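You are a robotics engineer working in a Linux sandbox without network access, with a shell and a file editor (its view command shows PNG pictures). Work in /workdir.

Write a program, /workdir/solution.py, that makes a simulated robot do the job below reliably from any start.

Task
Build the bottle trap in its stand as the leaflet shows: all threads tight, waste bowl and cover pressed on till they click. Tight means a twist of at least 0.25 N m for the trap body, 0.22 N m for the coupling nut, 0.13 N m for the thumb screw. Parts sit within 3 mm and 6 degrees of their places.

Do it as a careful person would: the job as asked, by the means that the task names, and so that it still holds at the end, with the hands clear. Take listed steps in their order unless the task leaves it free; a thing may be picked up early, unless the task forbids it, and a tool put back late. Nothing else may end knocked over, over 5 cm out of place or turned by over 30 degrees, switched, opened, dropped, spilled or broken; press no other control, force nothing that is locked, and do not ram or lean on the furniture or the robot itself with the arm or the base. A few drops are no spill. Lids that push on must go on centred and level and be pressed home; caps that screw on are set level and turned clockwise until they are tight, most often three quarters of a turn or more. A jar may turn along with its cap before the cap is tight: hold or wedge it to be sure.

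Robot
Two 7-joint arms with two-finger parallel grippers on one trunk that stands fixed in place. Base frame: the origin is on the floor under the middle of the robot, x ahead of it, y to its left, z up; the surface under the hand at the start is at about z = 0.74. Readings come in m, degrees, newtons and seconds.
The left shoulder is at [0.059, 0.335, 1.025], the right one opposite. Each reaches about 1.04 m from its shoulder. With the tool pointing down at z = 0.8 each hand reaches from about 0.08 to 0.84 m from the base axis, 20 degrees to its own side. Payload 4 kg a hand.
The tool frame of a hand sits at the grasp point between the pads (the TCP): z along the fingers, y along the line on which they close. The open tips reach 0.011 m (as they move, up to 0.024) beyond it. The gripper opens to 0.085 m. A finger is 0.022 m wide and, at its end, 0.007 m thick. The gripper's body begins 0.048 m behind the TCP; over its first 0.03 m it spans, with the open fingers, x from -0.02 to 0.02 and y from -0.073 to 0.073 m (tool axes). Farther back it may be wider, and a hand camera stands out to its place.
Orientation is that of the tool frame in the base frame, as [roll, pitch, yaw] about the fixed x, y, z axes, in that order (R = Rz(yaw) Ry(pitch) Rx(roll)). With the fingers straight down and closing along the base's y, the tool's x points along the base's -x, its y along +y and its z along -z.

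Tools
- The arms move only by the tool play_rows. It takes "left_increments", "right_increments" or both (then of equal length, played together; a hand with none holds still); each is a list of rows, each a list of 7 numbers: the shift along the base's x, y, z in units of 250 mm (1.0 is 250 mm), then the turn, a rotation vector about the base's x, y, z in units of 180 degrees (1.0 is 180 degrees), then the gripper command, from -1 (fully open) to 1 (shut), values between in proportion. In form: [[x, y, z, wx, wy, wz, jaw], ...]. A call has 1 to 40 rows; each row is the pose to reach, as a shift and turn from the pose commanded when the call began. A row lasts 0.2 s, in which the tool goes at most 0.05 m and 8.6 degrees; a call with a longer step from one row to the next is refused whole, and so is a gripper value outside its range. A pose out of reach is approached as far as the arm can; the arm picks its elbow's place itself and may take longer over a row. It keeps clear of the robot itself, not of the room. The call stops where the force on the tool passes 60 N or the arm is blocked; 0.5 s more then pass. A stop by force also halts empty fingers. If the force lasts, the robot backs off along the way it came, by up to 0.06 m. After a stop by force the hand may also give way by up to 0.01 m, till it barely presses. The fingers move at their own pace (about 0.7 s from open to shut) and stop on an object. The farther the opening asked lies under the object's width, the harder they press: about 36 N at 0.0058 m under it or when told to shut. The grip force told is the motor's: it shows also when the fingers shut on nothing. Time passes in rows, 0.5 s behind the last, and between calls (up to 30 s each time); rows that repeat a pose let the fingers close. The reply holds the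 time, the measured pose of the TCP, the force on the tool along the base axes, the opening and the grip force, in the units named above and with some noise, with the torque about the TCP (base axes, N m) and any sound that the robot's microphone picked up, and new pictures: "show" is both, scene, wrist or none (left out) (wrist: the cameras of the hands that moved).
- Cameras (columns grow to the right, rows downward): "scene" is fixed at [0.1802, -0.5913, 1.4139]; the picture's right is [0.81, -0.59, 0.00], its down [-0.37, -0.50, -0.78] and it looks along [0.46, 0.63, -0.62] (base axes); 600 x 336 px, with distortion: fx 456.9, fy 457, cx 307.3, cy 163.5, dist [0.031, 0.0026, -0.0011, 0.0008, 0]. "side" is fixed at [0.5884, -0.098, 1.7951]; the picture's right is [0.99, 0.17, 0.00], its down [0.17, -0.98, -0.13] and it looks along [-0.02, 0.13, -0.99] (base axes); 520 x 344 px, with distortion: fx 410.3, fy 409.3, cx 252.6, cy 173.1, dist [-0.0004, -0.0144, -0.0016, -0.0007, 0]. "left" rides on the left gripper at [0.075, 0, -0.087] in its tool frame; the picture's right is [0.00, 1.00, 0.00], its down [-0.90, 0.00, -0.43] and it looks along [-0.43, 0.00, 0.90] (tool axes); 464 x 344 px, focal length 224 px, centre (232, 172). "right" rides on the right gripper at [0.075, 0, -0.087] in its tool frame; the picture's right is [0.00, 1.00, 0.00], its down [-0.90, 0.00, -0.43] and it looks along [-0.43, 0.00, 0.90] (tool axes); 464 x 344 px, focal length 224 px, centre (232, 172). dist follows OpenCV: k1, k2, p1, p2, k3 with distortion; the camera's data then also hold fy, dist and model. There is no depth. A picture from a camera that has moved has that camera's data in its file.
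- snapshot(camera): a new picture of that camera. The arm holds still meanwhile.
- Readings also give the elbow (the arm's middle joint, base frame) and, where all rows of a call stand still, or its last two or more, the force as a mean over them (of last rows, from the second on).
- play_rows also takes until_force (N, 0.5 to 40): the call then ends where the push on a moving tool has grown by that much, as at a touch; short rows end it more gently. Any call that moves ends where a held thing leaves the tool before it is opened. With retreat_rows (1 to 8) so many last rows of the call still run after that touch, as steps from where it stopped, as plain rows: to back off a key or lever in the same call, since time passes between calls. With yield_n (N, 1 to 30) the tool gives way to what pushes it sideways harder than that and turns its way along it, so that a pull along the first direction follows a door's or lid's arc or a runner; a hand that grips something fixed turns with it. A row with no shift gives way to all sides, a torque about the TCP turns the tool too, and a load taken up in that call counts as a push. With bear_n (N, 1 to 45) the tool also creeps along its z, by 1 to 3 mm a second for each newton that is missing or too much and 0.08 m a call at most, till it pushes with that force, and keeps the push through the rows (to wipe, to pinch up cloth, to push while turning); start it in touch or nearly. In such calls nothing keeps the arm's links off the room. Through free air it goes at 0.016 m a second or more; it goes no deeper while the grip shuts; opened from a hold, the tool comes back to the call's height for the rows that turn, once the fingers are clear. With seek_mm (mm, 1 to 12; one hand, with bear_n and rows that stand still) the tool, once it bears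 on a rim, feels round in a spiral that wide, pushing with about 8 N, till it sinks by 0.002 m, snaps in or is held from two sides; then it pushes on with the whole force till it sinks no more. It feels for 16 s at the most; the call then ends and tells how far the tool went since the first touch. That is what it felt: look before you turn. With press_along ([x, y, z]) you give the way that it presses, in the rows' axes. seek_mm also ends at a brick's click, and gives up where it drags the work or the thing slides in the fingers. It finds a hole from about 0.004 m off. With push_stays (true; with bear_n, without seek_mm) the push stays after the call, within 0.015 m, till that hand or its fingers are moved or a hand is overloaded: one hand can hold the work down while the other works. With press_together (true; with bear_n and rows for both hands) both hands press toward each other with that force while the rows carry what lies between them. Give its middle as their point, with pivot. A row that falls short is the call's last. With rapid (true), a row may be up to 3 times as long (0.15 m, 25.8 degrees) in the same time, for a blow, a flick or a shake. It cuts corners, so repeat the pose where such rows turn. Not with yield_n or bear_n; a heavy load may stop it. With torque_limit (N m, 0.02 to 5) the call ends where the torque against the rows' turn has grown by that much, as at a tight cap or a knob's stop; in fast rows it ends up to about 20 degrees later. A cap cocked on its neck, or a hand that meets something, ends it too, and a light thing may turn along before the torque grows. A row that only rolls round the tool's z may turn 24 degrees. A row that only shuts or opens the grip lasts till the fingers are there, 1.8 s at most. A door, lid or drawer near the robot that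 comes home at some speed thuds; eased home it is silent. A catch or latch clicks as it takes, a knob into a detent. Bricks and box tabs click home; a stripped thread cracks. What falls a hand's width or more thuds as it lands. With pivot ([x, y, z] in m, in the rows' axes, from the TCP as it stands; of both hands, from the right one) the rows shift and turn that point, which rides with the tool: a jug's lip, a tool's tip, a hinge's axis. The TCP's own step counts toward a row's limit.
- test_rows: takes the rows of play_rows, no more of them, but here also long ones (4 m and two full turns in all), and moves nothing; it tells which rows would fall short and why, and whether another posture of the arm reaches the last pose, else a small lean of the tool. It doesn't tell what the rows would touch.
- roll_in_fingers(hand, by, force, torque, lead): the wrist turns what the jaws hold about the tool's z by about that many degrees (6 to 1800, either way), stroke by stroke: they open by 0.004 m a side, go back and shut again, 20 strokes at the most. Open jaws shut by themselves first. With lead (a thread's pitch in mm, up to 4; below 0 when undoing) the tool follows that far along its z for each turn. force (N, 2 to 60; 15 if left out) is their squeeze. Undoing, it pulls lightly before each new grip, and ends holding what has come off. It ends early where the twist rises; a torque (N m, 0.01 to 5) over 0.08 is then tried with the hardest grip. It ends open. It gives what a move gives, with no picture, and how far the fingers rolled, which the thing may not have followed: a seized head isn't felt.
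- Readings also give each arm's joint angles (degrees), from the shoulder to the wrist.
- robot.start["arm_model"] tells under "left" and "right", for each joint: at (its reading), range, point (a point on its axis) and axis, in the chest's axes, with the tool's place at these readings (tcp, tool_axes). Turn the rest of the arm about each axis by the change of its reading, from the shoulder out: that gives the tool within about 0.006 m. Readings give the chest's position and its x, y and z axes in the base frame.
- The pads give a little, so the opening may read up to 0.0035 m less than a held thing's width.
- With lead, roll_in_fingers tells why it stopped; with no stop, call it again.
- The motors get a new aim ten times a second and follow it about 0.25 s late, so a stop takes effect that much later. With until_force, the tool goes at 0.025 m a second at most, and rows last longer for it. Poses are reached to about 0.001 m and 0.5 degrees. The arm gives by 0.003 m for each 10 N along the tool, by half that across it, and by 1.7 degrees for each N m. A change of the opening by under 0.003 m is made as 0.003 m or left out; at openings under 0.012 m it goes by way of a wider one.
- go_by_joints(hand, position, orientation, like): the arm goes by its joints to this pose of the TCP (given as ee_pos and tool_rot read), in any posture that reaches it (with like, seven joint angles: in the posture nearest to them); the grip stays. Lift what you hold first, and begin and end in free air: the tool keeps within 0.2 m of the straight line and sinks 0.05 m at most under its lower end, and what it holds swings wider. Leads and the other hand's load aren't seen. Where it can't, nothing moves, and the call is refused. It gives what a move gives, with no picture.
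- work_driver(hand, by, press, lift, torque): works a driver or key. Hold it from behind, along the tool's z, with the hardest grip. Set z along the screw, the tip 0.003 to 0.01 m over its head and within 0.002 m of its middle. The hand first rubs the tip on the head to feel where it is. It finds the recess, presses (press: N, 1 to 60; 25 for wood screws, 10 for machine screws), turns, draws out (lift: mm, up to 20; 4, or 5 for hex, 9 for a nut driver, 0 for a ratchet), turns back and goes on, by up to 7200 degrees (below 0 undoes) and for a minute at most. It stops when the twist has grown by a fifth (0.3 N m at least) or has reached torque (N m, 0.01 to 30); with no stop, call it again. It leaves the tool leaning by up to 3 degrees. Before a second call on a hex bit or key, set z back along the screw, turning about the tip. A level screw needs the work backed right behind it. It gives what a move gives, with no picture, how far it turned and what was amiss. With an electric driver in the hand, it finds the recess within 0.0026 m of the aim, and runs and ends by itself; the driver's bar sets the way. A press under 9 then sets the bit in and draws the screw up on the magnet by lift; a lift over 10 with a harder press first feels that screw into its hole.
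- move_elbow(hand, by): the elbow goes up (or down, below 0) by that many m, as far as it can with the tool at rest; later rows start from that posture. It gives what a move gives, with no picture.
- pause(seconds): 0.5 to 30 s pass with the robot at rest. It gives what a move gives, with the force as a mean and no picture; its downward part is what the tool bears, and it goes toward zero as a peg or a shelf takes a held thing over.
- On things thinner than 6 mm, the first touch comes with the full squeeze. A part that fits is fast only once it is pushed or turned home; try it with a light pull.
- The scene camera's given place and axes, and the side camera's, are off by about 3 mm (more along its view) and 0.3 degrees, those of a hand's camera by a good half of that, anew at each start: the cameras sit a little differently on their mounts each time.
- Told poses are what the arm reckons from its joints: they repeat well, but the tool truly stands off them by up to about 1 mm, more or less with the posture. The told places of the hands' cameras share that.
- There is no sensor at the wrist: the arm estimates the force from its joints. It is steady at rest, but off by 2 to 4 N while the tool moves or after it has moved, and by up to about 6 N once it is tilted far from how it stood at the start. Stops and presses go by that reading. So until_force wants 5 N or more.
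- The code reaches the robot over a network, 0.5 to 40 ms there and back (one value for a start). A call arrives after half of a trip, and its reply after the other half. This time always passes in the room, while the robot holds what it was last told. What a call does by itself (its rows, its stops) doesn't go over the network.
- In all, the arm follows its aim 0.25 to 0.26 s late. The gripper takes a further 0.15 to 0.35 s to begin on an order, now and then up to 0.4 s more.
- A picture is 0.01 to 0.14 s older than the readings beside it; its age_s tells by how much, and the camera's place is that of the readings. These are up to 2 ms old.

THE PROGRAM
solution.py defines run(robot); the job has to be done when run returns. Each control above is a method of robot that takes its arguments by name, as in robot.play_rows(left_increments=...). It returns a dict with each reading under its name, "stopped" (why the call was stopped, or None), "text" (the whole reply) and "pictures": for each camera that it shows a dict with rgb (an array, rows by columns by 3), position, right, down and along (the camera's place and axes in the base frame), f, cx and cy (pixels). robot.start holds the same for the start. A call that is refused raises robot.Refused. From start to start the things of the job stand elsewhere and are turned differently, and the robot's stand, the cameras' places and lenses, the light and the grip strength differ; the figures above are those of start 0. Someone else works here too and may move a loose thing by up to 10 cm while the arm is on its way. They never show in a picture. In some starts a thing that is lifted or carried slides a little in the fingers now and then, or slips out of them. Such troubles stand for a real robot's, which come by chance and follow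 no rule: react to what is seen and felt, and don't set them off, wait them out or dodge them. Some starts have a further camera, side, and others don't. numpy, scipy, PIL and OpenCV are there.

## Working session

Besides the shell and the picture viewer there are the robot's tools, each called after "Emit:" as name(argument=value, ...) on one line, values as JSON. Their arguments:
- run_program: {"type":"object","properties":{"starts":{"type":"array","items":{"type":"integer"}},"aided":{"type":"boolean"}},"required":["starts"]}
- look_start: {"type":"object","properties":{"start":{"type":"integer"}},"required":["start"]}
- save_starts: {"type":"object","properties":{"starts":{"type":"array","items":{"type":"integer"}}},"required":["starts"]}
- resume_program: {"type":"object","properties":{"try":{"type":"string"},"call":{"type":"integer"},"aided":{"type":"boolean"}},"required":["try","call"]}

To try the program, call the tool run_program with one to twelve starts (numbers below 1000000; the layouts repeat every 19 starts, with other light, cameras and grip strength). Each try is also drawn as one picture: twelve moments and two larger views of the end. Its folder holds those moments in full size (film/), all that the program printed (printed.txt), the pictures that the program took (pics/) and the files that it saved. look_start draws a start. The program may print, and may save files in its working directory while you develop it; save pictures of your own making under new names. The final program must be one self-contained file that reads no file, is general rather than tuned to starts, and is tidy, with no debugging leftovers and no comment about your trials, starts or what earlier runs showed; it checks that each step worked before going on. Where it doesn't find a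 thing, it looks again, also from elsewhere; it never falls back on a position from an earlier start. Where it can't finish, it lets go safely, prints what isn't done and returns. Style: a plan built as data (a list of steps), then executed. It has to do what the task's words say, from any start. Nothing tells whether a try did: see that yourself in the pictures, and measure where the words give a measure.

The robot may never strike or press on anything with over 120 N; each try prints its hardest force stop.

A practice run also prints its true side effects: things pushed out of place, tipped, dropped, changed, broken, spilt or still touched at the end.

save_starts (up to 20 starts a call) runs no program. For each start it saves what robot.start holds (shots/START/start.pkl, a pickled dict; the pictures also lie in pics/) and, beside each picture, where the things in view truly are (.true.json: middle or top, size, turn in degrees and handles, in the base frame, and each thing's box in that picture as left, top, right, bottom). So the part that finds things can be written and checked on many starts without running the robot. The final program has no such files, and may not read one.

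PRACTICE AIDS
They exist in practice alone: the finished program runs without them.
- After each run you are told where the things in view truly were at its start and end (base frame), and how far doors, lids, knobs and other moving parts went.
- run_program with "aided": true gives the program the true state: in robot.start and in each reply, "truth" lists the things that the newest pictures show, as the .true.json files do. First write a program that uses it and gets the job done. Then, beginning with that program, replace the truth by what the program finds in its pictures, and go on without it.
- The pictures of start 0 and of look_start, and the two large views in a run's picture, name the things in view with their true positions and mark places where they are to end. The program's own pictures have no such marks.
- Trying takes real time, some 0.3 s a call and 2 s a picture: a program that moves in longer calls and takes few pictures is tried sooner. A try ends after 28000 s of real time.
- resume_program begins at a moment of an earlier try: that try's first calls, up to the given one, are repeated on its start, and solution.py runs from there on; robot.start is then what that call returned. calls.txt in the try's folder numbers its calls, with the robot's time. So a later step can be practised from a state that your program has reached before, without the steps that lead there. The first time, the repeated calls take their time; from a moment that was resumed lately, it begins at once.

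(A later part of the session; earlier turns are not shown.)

```bash
cd /workdir; cat src/f_arm.py src/g_job.py; cat dev.py s1.py
```

```text
# ---------------------------------------------------------------- arms

class Trouble(Exception):
    """Something did not go as planned; the step may be tried again."""


class Arm:
    """One arm: its readings, a model of its reach with the elbow up, and its moves."""

    ROLL_LIMIT, BEND_RANGE = 150.0, (28.0, 112.0)

    def __init__(self, robot, side):
        self.robot, self.side = robot, side
        start, model = robot.start, robot.start["arm_model"][side]
        chest = frame(np.transpose(start["chest axes"]), start["chest position"])
        joints = apply(chest, [model["point"][i] for i in (1, 3, 5)] + [model["tcp"]])
        self.shoulder, self.outward = joints[0], np.sign(joints[0][1])
        self.upper, self.fore, self.hand = np.linalg.norm(np.diff(joints, axis=0), axis=1)
        self.longest = self.upper + self.fore - 8 * MM
        self.roll_sign = np.sign(np.dot(model["axis"][6], model["tool_axes"][2]))
        self.height_error, self.mount, self.tint = 0.0, np.eye(4), None
        self.held, self.in_hand, self.heard = None, None, ""
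        self.read(start)
        self.aim, self.opening = self.pose, FULL_OPENING

    def read(self, reply):
        value = {key[len(self.side) + 1:]: np.array(v) for key, v in reply.items() if key.startswith(self.side)}
        self.pose = frame(Rotation.from_euler("xyz", value["tool_rot"], degrees=True).as_matrix(), value["ee_pos"])
        self.pose[2, 3] -= self.height_error
        self.force, self.torque, self.joints = value["force"], value["ft_torque"], value["joint angles"]
        self.width, self.squeeze, self.elbow = float(value["width"]), float(value["grasp_force"]), value["elbow"]
        self.heard += " ".join(line for line in reply.get("text", "").splitlines() if line.startswith("heard"))
        self.reply = reply

    def rest(self):
        self.read(self.robot.pause(seconds=0.5))

    def look(self):
        self.rest()
        picture = self.robot.snapshot(camera=self.side)["pictures"][self.side]
        picture = {**picture, "position": np.array(picture["position"]) - self.height_error * EZ}
        return View(picture, self.pose, self.width, self.mount, self.tint)

    def cloud(self):
        """Points on the hand and on what it holds, in the tool's frame."""
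        held = [apply(self.in_hand, self.held.shape.cloud[::3])] if self.held else []
        return np.concatenate([hand_cloud(self.held.width * MM if self.held else self.opening), *held])

    def posture(self, pose):
        """Distance from shoulder to wrist, and the wrist's bend and roll, at this pose."""
        axis = pose[:3, 2]
        span = pose[:3, 3] - self.hand * axis - self.shoulder
        stretch, along = np.linalg.norm(span), unit(span)
        foot = min((self.upper ** 2 - self.fore ** 2 + stretch ** 2) / (2 * stretch), self.upper)
        forearm = span - foot * along - np.sqrt(self.upper ** 2 - foot ** 2) * unit(EZ - along[2] * along)
        return stretch, angle_between(forearm, axis), -heading(forearm @ pose[:3, :2])

    def effort(self, pose):
        """How awkward the pose is for this arm; infinite if it is out of reach."""
        stretch, bend, roll = self.posture(pose)
        if not (0.36 < stretch <= self.longest and abs(roll) < self.ROLL_LIMIT
                and self.BEND_RANGE[0] < bend < self.BEND_RANGE[1]):
            return np.inf
        return (roll / 120) ** 4 + 3 * stretch + 12 * max(0.0, stretch - self.longest + 0.05)

    def rolled(self, pose, roll):
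        """The pose, brought within reach and with the wrist rolled this far from its middle."""
        pose = self.leaned(pose)
        return pose @ frame(turn(EZ, roll - self.posture(pose)[2]))

    def leaned(self, pose, pivot=None):
        """The pose, leaned about the pivot by as little as brings it within reach."""
        pivot = pose[:3, 3] if pivot is None else pivot
        hinge = unit(np.cross(pivot - self.shoulder, EZ))
        for _ in range(40):
            excess = self.posture(pose)[0] - self.longest
            if excess <= 0:
                break
            pose = turned_about(pose, pivot, turn(hinge, np.degrees(excess / self.hand) + 0.02))
        return pose

    def rows(self, start, poses):
        jaw, spin = 1 - 2 * self.opening / FULL_OPENING, np.zeros(3)
        for pose in poses:
            short = rotation_vector(pose[:3, :3] @ start[:3, :3].T)
            spin = min(short, short - 360 * unit(short), key=lambda option: np.linalg.norm(option - spin))
            yield [*((pose[:3, 3] - start[:3, 3]) / 0.25).tolist(), *(spin / 180).tolist(), float(jaw)]

    def play(self, poses, **options):
        """Goes through the poses, one a row; returns why it stopped early, or None."""
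        for first in range(0, len(poses), 36):
            batch = poses[first:first + 36]
            self.read(self.robot.play_rows(**{self.side + "_increments": list(self.rows(self.aim, batch))}, **options))
            stopped = self.reply["stopped"]
            self.aim = self.pose if stopped else batch[-1]
            if stopped:
                return stopped
        return None

    def follow(self, poses):
        """Goes through the poses in free air and checks that the hand arrives with what it holds."""
        while poses:
            batch, poses = poses[:15], poses[15:]
            stopped = self.play(batch)
            if stopped and "left the tool" in stopped and not self.held:
                nearest = np.argmin([np.dot(gap(self.pose, pose), (200, 1)) for pose in batch])
                poses = self.line(self.aim, batch[nearest]) + batch[nearest + 1:] + poses
                continue
            distance, angle = gap(self.pose, self.aim)
            if distance > 1.5 * MM or angle > 1:
                self.aim = self.pose
            if stopped or distance > 6 * MM or angle > 3:
                raise Trouble(f"the {self.side} hand did not arrive ({stopped or 'it fell short'})")
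            if len(batch) > 4:
                self.raise_elbow()

    def raise_elbow(self):
        """Rolling the wrist swings the elbow aside; this brings it back up."""
        along = unit(self.pose[:3, 3] - self.hand * self.pose[:3, 2] - self.shoulder)
        if angle_between(np.cross(along, self.elbow - self.shoulder), np.cross(along, EZ)) > 18:
            self.read(self.robot.move_elbow(hand=self.side, by=0.25))

    def line(self, start, end, step=0.04):
        distance, angle = gap(start, end)
        count = int(np.ceil(max(distance / step, angle / 8, 1)))
        return [blend(start, end, (i + 1) / count) for i in range(count)]

    def swing(self, start, end):
        """A straight path on which the wrist rolls the way that keeps it off its stop."""
        now = self.roll_sign * self.joints[6]
        first, last = now + wrap(self.posture(start)[2] - now), self.posture(end)[2]
        level = start.copy()
        level[:3, 3] = end[:3, 3]
        hinge = np.cross(start[:3, 2], end[:3, 2])
        level[:3, :3] = turn(unit(hinge), angle_between(start[:3, 2], end[:3, 2])) @ start[:3, :3]
        count, path = int(max(gap(start, level)[0] / 0.04, (gap(start, level)[1] + abs(last - first)) / 7.5)) + 1, []
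        for share in np.arange(1, count) / count:
            pose = self.leaned(blend(start, level, share))
            path.append(pose @ frame(turn(EZ, first + share * (last - first) - self.posture(pose)[2])))
        return [pose for a, b in zip([start] + path, path + [end]) for pose in self.line(a, b, 0.048)]

    def move(self, goal, step=0.04):
        self.follow(self.line(self.aim, goal, step))

    def settle(self, goal):
        """Goes to a pose near by and corrects what is left by the readings."""
        self.move(goal)
        for _ in range(3):
            distance, angle = gap(self.pose, goal)
            if distance < 0.25 * MM and angle < 0.25:
                break
            self.aim = self.pose
            self.play([goal])

    def feel(self, goal, force=7.0, step=2.5 * MM):
        """Goes slowly toward the goal; returns whether it met something on the way."""
        stopped = self.play(self.line(self.aim, goal, step), until_force=force)
        if stopped and "left the tool" in stopped:
            if self.held:
                raise Trouble(f"the {self.held.name} has left the fingers")
            return self.feel(goal, force, step)
        return bool(stopped)

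    def rise(self, height, step=0.04):
        self.move(self.leaned(shift(z=height) @ self.aim), step)

    def set_opening(self, opening):
        self.opening = float(np.clip(opening, 0, FULL_OPENING))
        return self.play([self.aim])
# ---------------------------------------------------------------- handling

JAW_ROOM = 10 * MM
FITTING_PITCHES = (0, 3, -3, 6, -6, 9, -9, 13, -13, 18, -18, 25, -25)
RAISING_PITCHES = (45, -45, 60, -60, 75, -75, 90, -90)
SPINS = np.arange(0, 360, 15)


class NoGrip(Trouble):
    """Neither hand can take the part to where it is wanted."""


class Handler:
    """Both arms and what they know: looking, travelling, picking up and putting down."""

    def __init__(self, robot):
        self.hands = [Arm(robot, side) for side in ("left", "right")]
        self.scene, self.last_seen, self.used_grips = None, {}, []

    # -- getting about

    def above(self, hand, pose, relief, ceiling):
        """The pose, moved up or down so that the hand and its load just pass over everything."""
        for _ in range(2):
            points = apply(pose, hand.cloud())
            pose = hand.leaned(shift(z=max(ceiling - points[:, 2].min(), relief.lack(points))) @ pose)
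        return pose

    def travel(self, hand, goal, down=True):
        """Goes up, across to above the goal and, unless told not to, straight to it."""
        relief, ceiling = Relief(self.scene, [hand.held]), self.scene.top() + 20 * MM
        start, end = (self.above(hand, pose, relief, ceiling) for pose in (hand.aim, goal))
        start = start if start[2, 3] > hand.aim[2, 3] else hand.aim
        end = end if end[2, 3] > goal[2, 3] or not down else hand.leaned(goal)
        path = [max(pose, self.above(hand, pose, relief, ceiling), key=lambda option: option[2, 3])
                for pose in hand.swing(start, end)]
        path = [hand.aim, start, *path] + [hand.leaned(goal)] * down
        hand.follow([pose for a, b in zip(path, path[1:]) if max(gap(a, b)) > 1e-4 for pose in hand.line(a, b, 0.048)])

    def park(self, hand):
        spot = np.array([0.37, 0.45 * hand.outward, 1.1])
        if np.linalg.norm(hand.aim[:3, 3] - spot) > 0.02:
            self.travel(hand, hand.rolled(frame(DOWN, spot), np.clip(hand.posture(hand.aim)[2], -100, 100)))

    def other(self, hand):
        return self.hands[hand is self.hands[0]]

    # -- looking

    def look_round(self, hand, point):
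        """Takes pictures to four sides from high above a point."""
        self.park(self.other(hand))
        pose = frame(DOWN, (point[0], point[1], max(self.scene.board[2, 3] + 0.21, self.scene.top() + 0.04)))
        views = []
        for roll in np.array([135, 45, -45, -135]) * np.copysign(1, hand.posture(hand.aim)[2]):
            self.travel(hand, hand.rolled(pose, roll))
            views.append(hand.look())
        return views

    def find_board(self):
        """Finds the board and the stand from high up; returns each hand's pictures."""
        views = {hand: [] for hand in self.hands}
        level = TABLE_HEIGHT + BOARD_THICKNESS
        for x, y, yaw in ((0.54, 0.2, 0), (0.46, 0.28, 25), (0.6, 0.2, 180)):
            for hand in self.hands:
                goal = frame(tool_rotation(yaw * hand.outward), (x, y * hand.outward, level + 0.36))
                hand.follow(hand.swing(hand.aim, hand.leaned(goal)))
                views[hand].append(hand.look())
            seen = sum(views.values(), [])
            board_score, board = find_slab(BOARD, seen, ground_grid((0.6, 0, level), (0.4, 0.6), 5 * MM))
            stand_score, stand = find_slab(STAND, seen, ground_grid(board[:3, 3], (0.25, 0.4), 4 * MM))
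            if board_score > 0.3 and stand_score > 0.5:
                board[2, 3] = stand[2, 3] = level
                self.scene = Scene(board, stand)
                self.scene.poses[PIPE] = stand
                return views
        raise Trouble("the board and the stand are not to be seen")

    def survey(self):
        """Finds everything, and on the way how each camera sits and how high each hand truly is."""
        views, found = self.find_board(), []
        scene = self.scene
        for hand in self.hands:
            views[hand] += self.look_round(hand, scene.board[:3, 3] + 0.19 * hand.outward * EY)
            hand.mount, poses = calibrate(views[hand], [(BOARD.shape, scene.board), (STAND.shape, scene.stand)])
            hand.tint = np.median([view.tint for view in views[hand]], 0)
            found.append(poses)
        board, stand = (blend(*pair, 0.5) for pair in zip(*found))
        self.scene, seen = Scene(board, stand), sum(views.values(), [])
        missing = self.scene.search(PARTS, seen)
        self.scene.map_backdrop(seen)
        if missing:
            self.search(missing)
        for hand in self.hands[::-1]:
            self.feel_board(hand, views[hand][-1])

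    def feel_board(self, hand, view):
        """Touches a bare spot of the board, which tells the height of the finger tips."""
        hand.opening = 0.03
        relief, level = Relief(self.scene), self.scene.board[2, 3] + tip_reach(hand.opening)
        spots = self.spots(self.scene.board[:3, 3] + 0.15 * hand.outward * EY)
        poses = (frame(tool_rotation(yaw), (*spot[:2], level + MM)) for spot in spots for yaw in (90, -90, 0, 180))
        pose = next((pose for pose in poses
                     if hand.effort(pose) < 3 and relief.room(apply(pose, hand.cloud())) > 10 * MM), None)
        if pose is None:
            raise Trouble("there is no bare spot on the board")
        self.park(self.other(hand))
        self.travel(hand, shift(z=0.02) @ pose)
        if not hand.feel(shift(z=-0.015) @ pose, 6, 1.5 * MM) or abs(hand.pose[2, 3] - level) > 8 * MM:
            raise Trouble("the board is not where it was seen")
        error = hand.pose[2, 3] - level
        hand.height_error, hand.aim = hand.height_error + error, shift(z=-error) @ hand.aim
        hand.mount = inverse(view.told) @ shift(z=error) @ view.told @ hand.mount
        hand.rise(0.03)

    def search(self, items):
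        """Looks for parts: round where they were last, then over the whole board and beside it."""
        middle = self.scene.board[:3, 3]
        self.last_seen.update({item: self.scene.poses[item][:3, 3] for item in items if item in self.scene.poses})
        points = [self.last_seen[item] for item in items if item in self.last_seen][:1]
        points += [middle + (x, y * side, 0) for x, y in ((0, 0.19), (0.06, 0.33)) for side in (1, -1)]
        views = []
        for point in points:
            views += self.look_round(min(self.hands, key=lambda hand: np.linalg.norm(hand.shoulder - point)), point)
< truncated lines 294-297 >
...+ ", ".join(item.name for item in items))

    def confirm(self, view, item, neighbours=True):
        """Checks in a new picture that the part, and those round it, are still where they were."""
        scene, lost = self.scene, []
        for part, pose in scene.poses.items():
            near = neighbours and part not in scene.built and np.linalg.norm((pose - scene.poses[item])[:3, 3]) < 0.2
            others = scene.others(part)
            if part is item or near and view.agreement(part, pose, others)[1][0] > 0.8:
                score, found = track(part, pose, [view], others, 6 * MM, (6, 6, 0.5, 0.3, 0.3, 3))
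                if score < 0.62 * scene.scores[part]:
                    lost.append(part)
                elif part is item:
                    scene.poses[item] = found
        if lost:
            self.search(lost)
            raise Trouble("moved: " + ", ".join(part.name for part in lost))

    # -- choosing a grip

    def spots(self, near):
        """Points all over the board, the nearest first."""
        spots = apply(self.scene.board, ground_grid((0, 0, 0), BOARD_HALF_SIZE - 0.035, 0.02).reshape(-1, 3))
        return sorted(spots, key=lambda spot: np.linalg.norm(spot - near))

    def grasps(self, item, pitches):
        """Ways to hold the part as it lies, with the fingers closing on the level: costs and tool poses in its frame."""
        pose, grip = self.scene.poses[item], item.grip * MM
        if is_upright(item, pose):
            return [(0.15 * abs(pitch), grasp_pose(item, spin, pitch, grip)) for pitch in pitches for spin in SPINS]
        down = heading(-pose[2, :3])
        deepest = pose[2, 3] - apply(pose, item.shape.cloud)[:, 2].min() - 2 * MM
        return [(0.03 * abs(pitch) + cost, grasp_pose(item, down + 180 * (pitch < 0), pitch, height, deepest))
                for pitch in pitches for cost, height in ((0, grip - 10 * MM), (0.5, grip))]

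    def choose(self, item, goals, pitches=FITTING_PITCHES, lift=0.0, grasps=None):
        """The handiest hand, grasp and goal for taking the part to a goal and up to the lift above it."""
        pose, cloud = self.scene.poses[item], hand_cloud(item.width * MM + JAW_ROOM)
        at_part, at_goal = Relief(self.scene, [item]), Relief(self.scene, [item] + self.scene.built * (lift > 0))

        def crowding(relief, tool):
            room = relief.room(apply(tool, cloud))
            return 0.25 * (relief.MARGINS[0] - room) / MM if room else np.inf

        def repeats(hand, grasp):
            return sum(part is item and user is hand and gap(used, grasp)[1] < 20 for part, user, used in self.used_grips)

        options = [(cost + hand.effort(pose @ grasp) + repeats(hand, grasp), hand, grasp)
                   for cost, grasp in grasps or self.grasps(item, pitches) for hand in self.hands]
        best, least = None, np.inf
        for cost, hand, grasp in sorted(options, key=lambda option: option[0]):
            if cost >= least:
                break
            cost += crowding(at_part, pose @ grasp)
            if cost >= least or item.shape.contains(apply(grasp, hand_cloud(item.width * MM + JAW_ROOM / 2))).any():
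                continue
            efforts = [max(hand.effort(goal @ grasp), hand.effort(shift(z=lift) @ goal @ grasp)) for goal in goals]
            for index in np.argsort(efforts)[:40]:
                total = cost + efforts[index]
                total += crowding(at_goal, goals[index] @ grasp) if total < least else 0
                if total < least:
                    best, least = (hand, grasp, goals[index]), total
        if best is None:
            raise NoGrip(f"no hand can get at the {item.name}")
        self.used_grips.append((item, *best[:2]))
        return best

    # -- picking up and putting down

    def pick(self, item, hand, grasp):
        """Goes to the part, looks again, grips it and lifts it."""
        scene = self.scene
        self.park(self.other(hand))
        hand.opening = item.width * MM + JAW_ROOM
        self.travel(hand, scene.poses[item] @ grasp, down=False)
        self.confirm(hand.look(), item)
        tool = scene.poses[item] @ grasp
        hover = apply(scene.poses[item], item.shape.cloud)[:, 2].max() + 20 * MM - apply(tool, hand.cloud())[:, 2].min()
        hand.move(hand.leaned(shift(z=hover) @ tool))
        self.confirm(hand.look(), item, neighbours=False)
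        tool = shift(z=MM * bool(item.squashed)) @ scene.poses[item] @ grasp
        hand.settle(hand.leaned(shift(z=hover - 15 * MM) @ tool))
        if hand.feel(tool, step=4 * MM) and hand.pose[2, 3] > tool[2, 3] + MM:
            raise Trouble(f"the fingers met something beside the {item.name}")
        hand.settle(tool)
        hand.set_opening(item.width * MM - 5 * MM if item.squashed else 0)
        in_hand = inverse(hand.pose) @ scene.poses[item]
        in_hand[1, 3] -= apply(in_hand, EZ * item.grip * MM)[1]
        if not item.period:
            in_hand = in_hand @ frame(turn(EZ, wrap(heading(in_hand[1, :3]) - 90, 180)))
        if item.squashed:
            hand.rise(8 * MM)
            hand.set_opening(0)
            in_hand = shift(z=tip_reach(hand.width) - tip_reach(item.width * MM - 5 * MM)) @ in_hand
        if abs(hand.width / MM - item.gripped.width) > 4.5:
            raise Trouble(f"the fingers missed the {item.name}")
        hand.held, hand.in_hand = item, in_hand
        self.last_seen[item] = scene.poses.pop(item)[:3, 3]
        hand.rise(0.03, 0.01)
        return hand

    def check_held(self, hand, view):
        """Measures how the part sits in the fingers."""
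        item = hand.held.gripped
        if hand.width < item.width * MM - 6 * MM:
            raise Trouble(f"the {item.name} has left the fingers")
        pose, axes = view.tool @ hand.in_hand, view.tool[:3, :3]
        firm, slid = (fit(item.shape, pose, [view], slack, radius=radius, axes=axes, centre=view.tool[:3, 3])
                      for slack, radius in (((2, 1, 0.3, 0.3, 0.4, 2), 4), ((4, 1, 5, 1, 6, 3), 8)))
        scores = [agreement(item, option, [view])[0] for option in (firm, slid)]
        hand.in_hand = inverse(view.tool) @ (slid if scores[1] > scores[0] + 0.04 else firm)

    def let_go(self, hand, pose=None):
        """Opens the fingers and lifts them over the part, which stays at the pose."""
        item = hand.held
        self.scene.poses[item] = hand.pose @ hand.in_hand if pose is None else pose
        hand.held = None
        if hand.force[2] > 4:
            hand.play([shift(z=0.3 * MM) @ hand.pose])
        hand.set_opening(FULL_OPENING if item.squashed else item.width * MM + JAW_ROOM)
        hand.rise(apply(self.scene.poses[item], item.shape.cloud)[:, 2].max() + 25 * MM
                  - apply(hand.aim, hand.cloud())[:, 2].min(), 0.02)

    def put_down(self, hand, goal):
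        """Sets the held part down at the goal."""
        self.travel(hand, goal @ inverse(hand.in_hand), down=False)
        self.check_held(hand, hand.look())
        tool = goal @ inverse(hand.in_hand)
        hand.move(hand.leaned(shift(z=12 * MM) @ tool))
        hand.feel(shift(z=-4 * MM) @ tool, 6, 1.5 * MM)
        self.let_go(hand, goal)

    def free_places(self, item, rests, near, count=12):
        """Poses on the board near a point at which the part has room."""
        relief, places = Relief(self.scene, [item]), []
        for spot in self.spots(near):
            poses = [frame(pos=spot - EZ * apply(rest, item.shape.cloud)[:, 2].min()) @ rest for rest in rests]
            poses = [pose for pose in poses if relief.room(apply(pose, item.shape.samples) + 2 * MM * EZ) > 10 * MM]
            if poses and all(np.linalg.norm(spot - place[0][:3, 3]) > 0.035 for place in places):
                places.append(poses)
            if len(places) == count:
                break
        return sum(places, [])

    def stand_up(self, item):
        """Sets a part that lies on its side upright."""
        pose = self.scene.poses[item]
        uprights = [frame(turn(EZ, spin)) for spin in SPINS]
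        if item is SCREW:
            peg = self.scene.board @ SCREW_PEG @ shift(z=2 * MM)
            hand, grasp, goal = self.choose(item, [peg @ upright for upright in uprights], RAISING_PITCHES)
            self.pick(item, hand, grasp)
            self.thread_in(hand, goal, self.scene.board[2, 3] + 15 * MM, lambda view, others: self.find_peg(view, others))
            return self.let_go(hand)
        hand, grasp, goal = self.choose(item, self.free_places(item, uprights, pose[:3, 3]), RAISING_PITCHES)
        self.pick(item, hand, grasp)
        self.put_down(hand, goal)

    def find_peg(self, view, others):
        peg = fit(Shape(FIXTURES.solids[-1]), self.scene.board, [view], (3, 3, 0.2, 0.01, 0.01, 0.01), others)
        return (peg @ SCREW_PEG)[:3, 3]

    def thread_in(self, hand, goal, rim, find_axis):
        """Lowers the held part through a rim at this height down to the goal, on the axis that the camera finds."""
        item = hand.held
        for nudge in (0, 1, -1, 2, -2):
            goal = self.line_up(hand, goal, rim, find_axis)
            tool = goal @ inverse(hand.in_hand)
            tool = shift(*(nudge * 0.8 * MM * unit(tool[:3, 0] * (1, 1, 0)))) @ tool
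            hand.settle(shift(z=rim + 2.5 * MM - goal[2, 3]) @ tool)
            hand.feel(shift(z=-4 * MM) @ tool, step=2 * MM)
            foot = (hand.pose @ hand.in_hand)[2, 3]
            if foot < goal[2, 3] + min(2.5 * MM, (rim - goal[2, 3]) / 2):
                return goal
            hand.rise(rim + 6 * MM - foot, 0.01)
        raise Trouble(f"the {item.name} does not go in")

    def line_up(self, hand, goal, rim, find_axis):
        """Looks at the held part and at the rim from beside it, then brings the part over the rim."""
        hover = shift(z=rim + 8 * MM - goal[2, 3]) @ goal @ inverse(hand.in_hand)
        aside = shift(*(-55 * MM * unit(hover[:3, 0] * (1, 1, 0)))) @ hover
        lack = Relief(self.scene, self.scene.built).lack(apply(aside, hand.cloud()))
        aside = hand.leaned(shift(z=max(lack, 4 * MM)) @ aside)
        if gap(hand.aim, hover)[0] < 0.02:
            hand.move(aside)
        else:
            self.travel(hand, aside)
        view = hand.look()
        self.check_held(hand, view)
        axis = find_axis(view, [(hand.held.gripped.shape, view.tool @ hand.in_hand)])
        goal = frame(goal[:3, :3], (*axis[:2], goal[2, 3]))
        hover = shift(z=rim + 8 * MM - goal[2, 3]) @ goal @ inverse(hand.in_hand)
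        hand.follow([pose for a, b in ((hand.aim, hand.leaned(shift(z=max(lack, 0)) @ hover)),
                                       (hand.leaned(shift(z=max(lack, 0)) @ hover), hover)) for pose in hand.line(a, b)])
        return goal


# ---- dev helpers
import pickle
np.set_printoptions(suppress=True,precision=3,linewidth=220)
TRUTH={}
def seen(o):
    for t in o.get('truth') or []: TRUTH[t['name']]=t
    return o
def info(A,tag=''):
    t=A.reply['text'];snd=[l for l in t.split('\n') if not l.startswith(('clock','left','right','chest'))]
    E=np.array(A.reply[A.side+'_elbow'])-A.shoulder;W=A.pose[:3,3]-A.hand*A.pose[:3,2]-A.shoulder;u=unit(W);up=unit(EZ-u[2]*u);sw=np.degrees(np.arctan2(E@np.cross(up,u),E@up))*A.outward
    st,b,r=A.posture(A.pose)
    print(tag,A.side[0],np.round(A.pose[:3,3]*1000,1),'F',A.force,'T',A.torque,'w %.1f g %.0f'%(A.width*1000,A.squeeze),'q567',A.joints[4:],'model %.3f %.0f %.0f sw %.0f'%(st,b,r*A.roll_sign,sw),*[x[:150] for x in snd])
def tr(robot,*names,cam='scene'):
    seen(robot.snapshot(camera=cam))
    for n in names:
        t=TRUTH.get(n)
        if t: print('   ',n,t['centre'],'yaw',t['yaw'],'tilt',t['tilt'],t['foot_top_z'])
def resumed(robot):
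    if 'arm_model' not in robot.start:
        o=robot.pause(seconds=0.5);o['arm_model']=ARM_MODEL;robot.start.update(o)
    L,R=Arm(robot,'left'),Arm(robot,'right')
    for A in (L,R): A.opening=0 if A.squeeze>10 else min(A.width,0.085)
    return L,R
ARM_MODEL={'left': {'at': [-27.2, 17.85, -46.52, 81.68, 12.9, 85.92, 161.1], 'range': [[-175.0, 175.0], [-126.0, 126.0], [-175.0, 175.0], [2.0, 145.0], [-175.0, 175.0], [-117.0, 117.0], [-175.0, 175.0]], 'point': [[0.06, 0.33, -0.1284], [0.0575, 0.3348, 0.0], [0.112, 0.3699, 0.2003], [0.1674, 0.3935, 0.4019], [0.3623, 0.3204, 0.3886], [0.4622, 0.2862, 0.3811], [0.4622, 0.286, 0.2136]], 'axis': [[0.0, 0.0, -1.0], [-0.4571, 0.8894, 0.0], [0.2726, 0.1401, 0.9519], [0.2998, 0.9277, -0.2224], [0.9441, -0.3221, -0.0709], [0.3229, 0.9464, 0.0004], [0.0004, 0.0003, -1.0]], 'slides': [False, False, False, False, False, False, False], 'tcp': [0.4623, 0.2861, 0.0716], 'tool_axes': [[-1.0, -0.001, -0.0004], [-0.001, 1.0, 0.0003], [0.0004, 0.0003, -1.0]]}, 'right': {'at': [-3.85, 31.71, -41.08, 77.37, 20.57, 78.25, 143.12], 'range': [[-175.0, 175.0], [-126.0, 126.0], [-175.0, 175.0], [2.0, 145.0], [-175.0, 175.0], [-117.0, 117.0], [-175.0, 175.0]], 'point': [[0.06, -0.33, -0.1284], [0.0596, -0.3354, 0.0], [0.1696, -0.3491, 0.179], [0.2767, -0.3515, 0.3601], [0.4364, -0.2235, 0.3205], [0.5192, -0.1609, 0.2993], [0.5193, -0.1602, 0.1318]], 'axis': [[0.0, 0.0, 1.0], [0.0671, 0.9977, 0.0], [-0.5245, 0.0353, -0.8507], [-0.5072, 0.7896, 0.3455], [-0.782, -0.5901, 0.2006], [-0.6021, 0.7984, 0.0013], [-0.0017, -0.0029, 1.0]], 'slides': [False, False, False, False, False, False, False], 'tcp': [0.5196, -0.1598, -0.0102], 'tool_axes': [[-1.0, -0.0024, -0.0017], [-0.0024, 1.0, 0.0029], [0.0017, 0.0029, -1.0]]}}
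def run(robot):
    import time
    L,R=Arm(robot,'left'),Arm(robot,'right');rec=[];seen(robot.start)
    def look(A,tag):
        A.read(robot.pause(seconds=0.5));o=seen(robot.snapshot(camera=A.side));p=o['pictures'][A.side]
        rec.append(dict(side=A.side,tag=tag,pic={k:v for k,v in p.items()},R=A.pose[:3,:3],p=A.pose[:3,3],w=A.width,q=A.joints));return View(p,A.pose,A.width,np.eye(4))
    def go(A,P): A.follow(A.swing(A.aim,A.leaned(P)))
    def rolled(A,P,roll):
        P=A.leaned(P);return P@frame(turn(EZ,roll-A.posture(P)[2]))
    vs=[]
    for A in (L,R): go(A,frame(tool_rotation(0),[0.54,0.2*A.outward,1.12]));vs.append(look(A,'over'))
    sc,b=find_slab(BOARD,vs,ground_grid((0.6,0,0.756),(0.4,0.6),0.005));print('board',sc,b[:3,3],TRUTH['trap parts board']['centre'])
    sc,st=find_slab(STAND,vs,ground_grid(b[:3,3],(0.15,0.36),0.004));print('stand',sc,st[:3,3])
    for A,O in ((L,R),(R,L)):
        go(O,frame(tool_rotation(30*O.outward),[0.42,0.38*O.outward,1.1]))
        rolls=[-135,-45,45,135][::1 if A.posture(A.pose)[2]<0 else -1]
        for r in rolls: go(A,rolled(A,frame(DOWN,apply(b,[0,0.19*A.outward,0.21])),r));look(A,'far')
        go(A,rolled(A,frame(DOWN,apply(st,[0,0,0.2])),rolls[-1]))
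        for r in rolls[::-1]: go(A,rolled(A,frame(DOWN,apply(st,[0,0,0.064])),r));look(A,'near')
        go(A,rolled(A,frame(DOWN,apply(st,[0,0,0.2])),rolls[0]))
    pickle.dump(dict(truth=TRUTH,views=rec),open('views.pkl','wb'))
```

```bash
cd /workdir; sed -n 108,130p src/g_job.py; cat lib.py; ls runs | tail -30; cat runs/021_start*/printed.txt | head -60
```

```text
        self.travel(hand, shift(z=0.02) @ pose)
        if not hand.feel(shift(z=-0.015) @ pose, 6, 1.5 * MM) or abs(hand.pose[2, 3] - level) > 8 * MM:
            raise Trouble("the board is not where it was seen")
        error = hand.pose[2, 3] - level
        hand.height_error, hand.aim = hand.height_error + error, shift(z=-error) @ hand.aim
        hand.mount = inverse(view.told) @ shift(z=error) @ view.told @ hand.mount
        hand.rise(0.03)

    def search(self, items):
        """Looks for parts: round where they were last, then over the whole board and beside it."""
        middle = self.scene.board[:3, 3]
        self.last_seen.update({item: self.scene.poses[item][:3, 3] for item in items if item in self.scene.poses})
        points = [self.last_seen[item] for item in items if item in self.last_seen][:1]
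        points += [middle + (x, y * side, 0) for x, y in ((0, 0.19), (0.06, 0.33)) for side in (1, -1)]
        views = []
        for point in points:
            views += self.look_round(min(self.hands, key=lambda hand: np.linalg.norm(hand.shoulder - point)), point)
            items = self.scene.search(items, views, margin=0.2)
            if not items:
                return
        raise Trouble("not to be seen: " + ", ".join(item.name for item in items))

    def confirm(self, view, item, neighbours=True):
import glob as _g
for _f in sorted(_g.glob('/workdir/src/*.py')): exec(compile(open(_f).read(),_f,'exec'))
import json,pickle,time
np.set_printoptions(suppress=True,precision=3,linewidth=220)
BYNAME={p.name:p for p in PARTS};BYNAME['trap stand']=STAND;BYNAME['trap parts board']=BOARD
def truth_of(s):
    d={}
    for f in _g.glob(f'/workdir/shots/{s%19}/pics/*.true.json'):
        for t in json.load(open(f))['things']: d[t['name']]=t
    return d
def true_pose(t):
    it=BYNAME[t['name']];c=np.array(t['centre'])
    if it is BOARD: return frame(turn(EZ,t['yaw']+90),[c[0],c[1],t['foot_top_z'][0]+0.016])
    if it is STAND: return frame(turn(EZ,t['yaw']+90),[c[0],c[1],t['foot_top_z'][0]])
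    if t['tilt']>20: return None
    R=turn(EZ,t['yaw']+(90 if it is CUP else 0))
    if it is BODY: c=c-R[:,0]*0.02
    return frame(R,[c[0],c[1],t['foot_top_z'][0]])
def load005(s):
    D=pickle.load(open(f'/workdir/runs/005_start{s}/views.pkl','rb'))
    return D['truth'],[(v['side'],v['tag'],View(v['pic'],frame(v['R'],v['p']),v['w'],np.eye(4))) for v in D['views']]
def drawon(view,items,scale=2,crop=None,mask=False):
    im=np.clip(view.raw[:,:,::-1],0,255).astype(np.uint8)
    if mask: im[~view.free]=im[~view.free]//2+np.array([60,0,0],np.uint8)
    im=cv2.resize(im,None,fx=scale,fy=scale,interpolation=cv2.INTER_CUBIC)
    for sh,P in items:
        uv=view.project(apply(P,view.outline(sh,P,pixels=5/scale)[0]))
        for q in (uv+0.5)*scale-0.5: cv2.circle(im,(int(round(q[0])),int(round(q[1]))),0 if scale<2.5 else 1,(255,0,255),-1)
    if crop is not None: im=im[int(crop[1]*scale):int(crop[3]*scale),int(crop[0]*scale):int(crop[2]*scale)]
    return im[::-1,::-1].copy()
def grid(ims,cols,out='/workdir/v/a.png'):
    h=max(i.shape[0] for i in ims);w=max(i.shape[1] for i in ims)
    ims=[cv2.copyMakeBorder(i,0,h-i.shape[0],0,w-i.shape[1],0) for i in ims]
    while len(ims)%cols: ims.append(np.zeros_like(ims[0]))
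    cv2.imwrite(out,np.vstack([np.hstack(ims[i:i+cols]) for i in range(0,len(ims),cols)]))
def six(P): return np.r_[P[:3,3]*1000,rotation_vector(P[:3,:3])]
def loadv(path):
    D=pickle.load(open(_g.glob(f'/workdir/runs/{path}/views.pkl')[0],'rb'))
    return D['truth'],[(v['side'],v['tag'],View(v['pic'],frame(v['R'],v['p']),v['w'],np.eye(4))) for v in D['views']]
007_start7
008_start7
009_start7
010_start7
011_start7
012_start7
013_start7
014_start7
015_start7
016_start7
017_start7
018_start7
019_start7
020_start7
021_start7
022_start7
023_start7
024_start7
025_start7
026_start7
027_start19
027_start20
027_start21
027_start22
027_start23
027_start24
027_start25
027_start26
027_start27
027_start28
    hair sieve [0.587, 0.001, 0.819] yaw -22.0 tilt 0 [0.795, 0.844]
    cup seal [0.585, 0.001, 0.855] yaw -87.0 tilt 0 [0.852, 0.858]
held (0, 1.5) [  0.   3. 847.] 0 [0.844, 0.85] w 27.2
  dropped [ -3.   4. 833.] 31 [0.811, 0.856] w 70.0
  centred [ -3.   4. 833.] 31 [0.811, 0.856] w 80.0
  centred [ -3.   4. 833.] 31 [0.811, 0.856] w 80.4
```

```bash
cd /workdir; cat e7.py; echo ------; cat e9.py; echo -----; cat e10.py
```

```text
def run(robot):
    L,R=resumed(robot);T=TRUTH;B=0.756
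    tr(robot,'waste strainer');S=np.array(T['waste strainer']['centre'][:2]);info(R);info(L)
    R.play([shift(z=0.0075)@R.aim]);R.aim=R.pose;R.set_opening(0.03);R.move(frame(R.aim[:3,:3],[*S,1.0133]));info(R)
    Rh=tool_rotation(-90,90);print(Rh[:,2],Rh[:,0])
    hold=frame(Rh,np.array([*S,0.954])-Rh[:,2]*0.008);print(L.posture(hold))
    L.opening=0.075
    path=L.swing(L.aim,shift(z=0.05)@hold@shift(z=-0.12))
    for i in range(0,len(path),6): L.follow(path[i:i+6]);info(L,'sw')
    L.move(hold@shift(z=-0.08));robot.snapshot(camera='left')
    L.move(hold,0.02);robot.snapshot(camera='left');info(L,'before');L.set_opening(0);info(L,'hold');R.set_opening(0)
    for i in range(24):
        g=turned_about(R.aim,R.aim[:3,3],turn(EZ,-4));R.play([g]*3);L.read(R.reply);print('t',i,R.torque,L.torque,R.force,[l for l in R.reply['text'].split('\n') if 'heard' in l])
        if i%4==3: tr(robot,'thumb screw','waste bowl')
    R.set_opening(0.03);L.read(R.reply);print('open',R.torque,L.torque);R.move(shift(z=0.05)@R.aim);L.set_opening(0.075);L.move(hold@shift(z=-0.12));L.move(shift(z=0.08)@L.aim)
    path=L.swing(L.aim,frame(tool_rotation(30),[0.42,0.36,1.1]))
    for i in range(0,len(path),6): L.follow(path[i:i+6]);info(L,'back')
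    tr(robot,'waste cover','thumb screw','waste bowl','waste strainer');C=T['waste cover']['centre'][:2]
    R.opening=0.07;g=frame(tool_rotation(0),[*C,B+0.009+tip_reach(0.058)])
    R.follow(R.swing(R.aim,frame(g[:3,:3],[*C,1.07])));info(R);R.move(shift(z=0.03)@g);R.move(g,0.015);R.set_opening(0);info(R,'pick');R.move(frame(g[:3,:3],[*C,1.06]))
    S=np.array(T['thumb screw']['centre'][:2]);g=frame(g[:3,:3],[*S,0.989+0.009+tip_reach(0.058)])
    R.move(frame(g[:3,:3],[*S,1.06]));R.move(shift(z=0.02)@g);robot.snapshot(camera='right')
    R.play(R.line(R.aim,shift(z=-0.006)@g,0.002),until_force=6);info(R,'touch');tr(robot,'waste cover')
    for i in range(12):
        R.play([shift(z=-0.002)@R.aim]*3);info(R,'press')
        if 'snap' in R.reply['text'] or 'click' in R.reply['text']: break
    tr(robot,'waste cover');R.play([shift(z=-0.001)@R.pose]*2);R.set_opening(0.075);R.move(shift(z=0.05)@R.aim);robot.snapshot(camera='right');tr(robot,'waste cover','thumb screw')
------
def run(robot):
    L,R=resumed(robot);T=TRUTH;A=L
    tr(robot,'hair sieve','cup seal',cam='left');S=np.array([*T['hair sieve']['centre'][:2],0]);Rt=A.aim[:3,:3]
    def at(tipz,w,off=(0,0),Rt=Rt): return frame(Rt,S+Rt[:,0]*off[0]*MM+Rt[:,1]*off[1]*MM+[0,0,tipz+tip_reach(w)])
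    def st(tag):
        seen(robot.snapshot(camera='left'));t=T['cup seal'];print(tag,np.round((np.array(t['centre'])-S)*1000),t['tilt'],t['foot_top_z'],'w %.1f tip %.1f'%(A.width*1000,(A.pose[2,3]-tip_reach(A.width))*1000),A.force,A.squeeze);return t['foot_top_z'][1]<0.823
    for off in [(0,1.5),(1.5,0),(0,-2.5),(-2.5,0),(3.5,0),(0,3.5),(5,0)]:
        A.move(at(0.86,0.027,off));A.play(A.line(A.aim,at(0.8445,0.027,off),0.005));st('held %s'%(off,))
        A.set_opening(0.085)
        if not st('  dropped'):
            robot.pause(seconds=3)
            if not st('  later'):
                for k in range(2):
                    R2=turn(EZ,90*k)@Rt;A.opening=0.08;A.move(at(0.85,0.06,Rt=R2));A.move(at(0.829,0.06,Rt=R2));A.set_opening(0.059);A.set_opening(0.08)
                    if st('  centred'): break
                else: return
        A.move(at(0.85,0.06));A.set_opening(0.075);A.move(at(0.8168,0.06),0.01);A.set_opening(0.055);st('regrip');A.move(at(0.848,0.057),0.02);A.set_opening(0);st('lifted')
        if A.width<0.01: st('lost');return
-----
def run(robot):
    L,R=resumed(robot);T=TRUTH;A=L
    tr(robot,'hair sieve','cup seal',cam='left');S=np.array([*T['hair sieve']['centre'][:2],0]);Rt=A.aim[:3,:3]
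    def at(tipz,w,off=(0,0),Rt=Rt): return frame(Rt,S+Rt[:,0]*off[0]*MM+Rt[:,1]*off[1]*MM+[0,0,tipz+tip_reach(w)])
    def st(tag):
        seen(robot.snapshot(camera='left'));t=T['cup seal'];print(tag,np.round((np.array(t['centre'])-S)*1000),t['tilt'],t['foot_top_z'],'w %.1f tip %.1f'%(A.width*1000,(A.pose[2,3]-tip_reach(A.width))*1000),A.force,A.squeeze);return t['foot_top_z'][1]<0.823
    for k in range(4):
        R2=turn(EZ,45*k)@Rt;A.move(at(0.855,0.054,Rt=R2));A.set_opening(0.054);A.play(A.line(A.aim,at(0.800,0.054,Rt=R2),0.003),until_force=28)
        ok=st('tamp %d'%k);A.play([shift(z=0.001)@A.pose]);A.set_opening(0.07);A.play(A.line(A.aim,at(0.855,0.054,Rt=R2)))
        if ok: break
    st('end');tr(robot,'trap cup','hair sieve',cam='left')
```

```bash
cd /workdir; for f in e3 e4 e5 e6; do echo "--- $f"; cat $f.py; done
```

```text
--- e3
def run(robot):
    L=Arm(robot,'left');R=Arm(robot,'right')
    np.set_printoptions(suppress=True,precision=2,linewidth=200)
    def pr(t): print(t,np.round((L.p-tgt)*1000,1),np.round(Rot.from_matrix(L.R@DOWN.T).as_rotvec(degrees=True),2),L.F,L.T)
    tgt=np.array([0.55,0.1,1.0])
    L.go(tgt,DOWN);pr('go')
    for i in range(5): L.play([[0,0,0,0,0,0,-1]]);pr('zero')
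    for i in range(2): L.play([[0,0,0,0,0,0,-1]]*6);pr('zero6')
    for i in range(2): L.take(robot.pause(seconds=1));pr('pause')
    for i in range(6): L.play([[0.0003/0.25,0,0,0,0,0,-1]]);pr('x+.3')
    for i in range(6): L.play([[-0.0003/0.25,0,0,0,0,0,-1]]);pr('x-.3')
    for i in range(5): L.play([[0,0,-0.002/0.25,0,0,0,-1]]);pr('z-2')
    for i in range(3): L.play([[0,0,-0.001*k/0.25,0,0,0,-1] for k in range(1,11)]);pr('z-10')
    L.play([[0,0,0.04/0.25,0,0,0,-1]]);pr('z+40')
    for i in range(4): L.play([[0,0,0,0,0,8*k/180,-1] for k in range(1,6)]);pr('yaw+40')
    for i in range(4): L.play([[0,0,0,0,0,-8*k/180,-1] for k in range(1,6)]);pr('yaw-40')
    o=robot.test_rows(left_increments=[[0.2,0,0,0,0,0,-1],[1.2,0,0,0,0,0,-1],[0,0,0,0,0,-0.5,-1],[0,0,0,0,0,0.5,-1]]);print(o)
    o=robot.test_rows(left_increments=[[0.1,0,0,0,0,0,-1],[0,0,0,0,0,0.9,-1],[0,0,0,0,0,1.6,-1]]);print(o)
    o=robot.test_rows(left_increments=[[0,0,0,0,0,-0.25,-1],[0,0,0,0,0,-0.5,-1],[0,0,0,0,0,-0.7,-1]]);print(o)
    L.go([0.58,0.08,1.0],rz(145)@DOWN);L.info()
    R.look(L.p+[0,0,0.05],0.26,55,64);R.info()
    for j in [0,1]: L.grip(j);L.info();R.snap()
    L.go(None,rz(235)@DOWN,jaw=-1);L.info();R.snap()
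    L.go(None,rz(55)@DOWN,jaw=-1);L.info();R.snap()
    R.look(L.p+[0,0,0.15],0.3,55,64);R.info()
    L.go(None,rz(145)@DOWN,jaw=-1);L.info();R.snap()
--- e4
import pickle
def run(robot):
    L=Arm(robot,'left');R=Arm(robot,'right')
    T={t['name']:t for t in robot.start['truth']}
    b=np.array(T['trap parts board']['centre']);sx,sy=b[0]+0.04,b[1]
    out=[]
    def snap(A,tag):
        p=A.snap();out.append(dict(side=A.side,tag=tag,pic=p,p=A.p,R=A.R,w=A.w))
    def yawto(A,p,y0,y1):
        n=int(np.ceil(abs(y1-y0)/8));d=np.array(p)-A.p;n=max(n,int(np.ceil(np.linalg.norm(d)/0.045)))
        A.play([[*(d*i/n/0.25),0,0,(y1-y0)*i/n/180,A.jaw] for i in range(1,n+1)])
    for A,sg in ((L,1),(R,-1)):
        out.append(dict(side=A.side,tag='start',pic=robot.start['pictures'][A.side],p=A.p,R=A.R,w=A.w))
    R.go([0.42,-0.38,1.1],DOWN)
    for A,sg in ((L,1),(R,-1)):
        q=A.q[6]
        if q<0: yawto(A,A.p,0,-sg*180);yawto(A,A.p,0,-sg*180)
        A.go([sx-0.06,sy+sg*0.22,1.02],rz(sg*20)@DOWN);snap(A,'survey');A.info()
        c=[sx-0.05,sy+sg*0.12,0.95]
        y=20
        for y1 in (0,90,180,270):
            yawto(A,c,sg*y,sg*y1);y=y1;snap(A,'cal');A.info()
            A.jaw={0:-0.5,90:0,180:-1,270:-1}[y1]
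        yawto(A,[sx+0.03,sy+sg*0.27,1.0],sg*y,sg*200);snap(A,'survey');A.info()
        yawto(A,[0.42,sg*0.38,1.1],sg*200,sg*30)
    pickle.dump(dict(views=out,truth=T),open('views.pkl','wb'))
--- e5
def run(robot):
    L=Arm(robot,'left');R=Arm(robot,'right');T=TRUTH
    S=T['trap stand']['centre'][:2];B=0.756
    R.go([0.42,-0.38,1.1],rz(-40)@DOWN)
    pickn(L,'trap cup',B+0.044,0.052,0,high=0.95)
    place(L,S,B+0.02+0.044,0.052,0);free(L,0.052,0.95);L.snap();tr(robot,'trap cup')
    pickn(L,'hair sieve',B+0.035,0.045,0,high=0.95)
    place(L,S,B+0.02+0.019+0.035,0.045,0,above=0.05);free(L,0.045,0.95);L.snap();tr(robot,'hair sieve')
    pickn(L,'cup seal',B+0.007,0.060,40,extra=0.01,high=0.95);L.snap()
    place(L,S,B+0.02+0.0414,0.060,40,above=0.04);free(L,0.06,0.95);L.snap();tr(robot,'cup seal')
    pickn(L,'trap body',B+0.066,0.042,180,high=1.0);L.snap()
    place(L,S,B+0.02+0.0464+0.066,0.042,180,above=0.04);L.snap();tr(robot,'trap body')
    for i in range(8):
        L.play([[0,0,0,0,0,-6*k/180,1] for k in range(1,5)],bear_n=8,torque_limit=0.4);L.info('turn');tr(robot,'trap body')
--- e6
def run(robot):
    L=Arm(robot,'left');R=Arm(robot,'right');T=TRUTH;B=0.756
    tr(robot,'waste strainer');S=T['waste strainer']['centre'][:2];R.info();L.info()
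    R.jaw=1;R.up(0.0075);R.sync();R.grip(jawfor(0.03));R.go([*S,1.0133]);R.info()
    Rh=rz(-90)@ry(-90)@DOWN;print(Rh[:,2],Rh[:,0])
    p=np.array([*S,0.957])-Rh[:,2]*0.008
    L.go(None,rz(-10)@DOWN,jaw=jawfor(0.075));L.info();L.go([S[0],0.2,1.05],rz(-45)@DOWN);L.info();L.go(p-Rh[:,2]*0.08,Rh);L.info('side');print(L.q);L.snap()
    L.go(p,step=0.02);L.snap();L.grip(1);L.info('hold');R.grip(1)
    for i in range(25):
        R.go(yaw=-3,hold=2);R.info('t');tr(robot,'thumb screw','waste bowl');print('    LT',L.take(R.o) and L.T)
    R.grip(jawfor(0.03));R.info('open');R.up(0.05);L.grip(jawfor(0.075));L.go(p-Rh[:,2]*0.12);L.go([0.45,0.3,1.05]);R.go(yaw=-R.yaw())
    pickn(R,'waste cover',B+0.009,0.058,0,extra=0.012,high=1.07);R.snap()
    place(R,S,0.989+0.009,0.058,0,above=0.025,f=6);tr(robot,'waste cover')
    for i in range(10):
        R.up(-0.002,hold=2);R.info('press')
        if 'snap' in R.o['text']: break
    tr(robot,'waste cover');R.up(0.008);free(R,0.058,1.08);R.snap();tr(robot,'waste cover')
```

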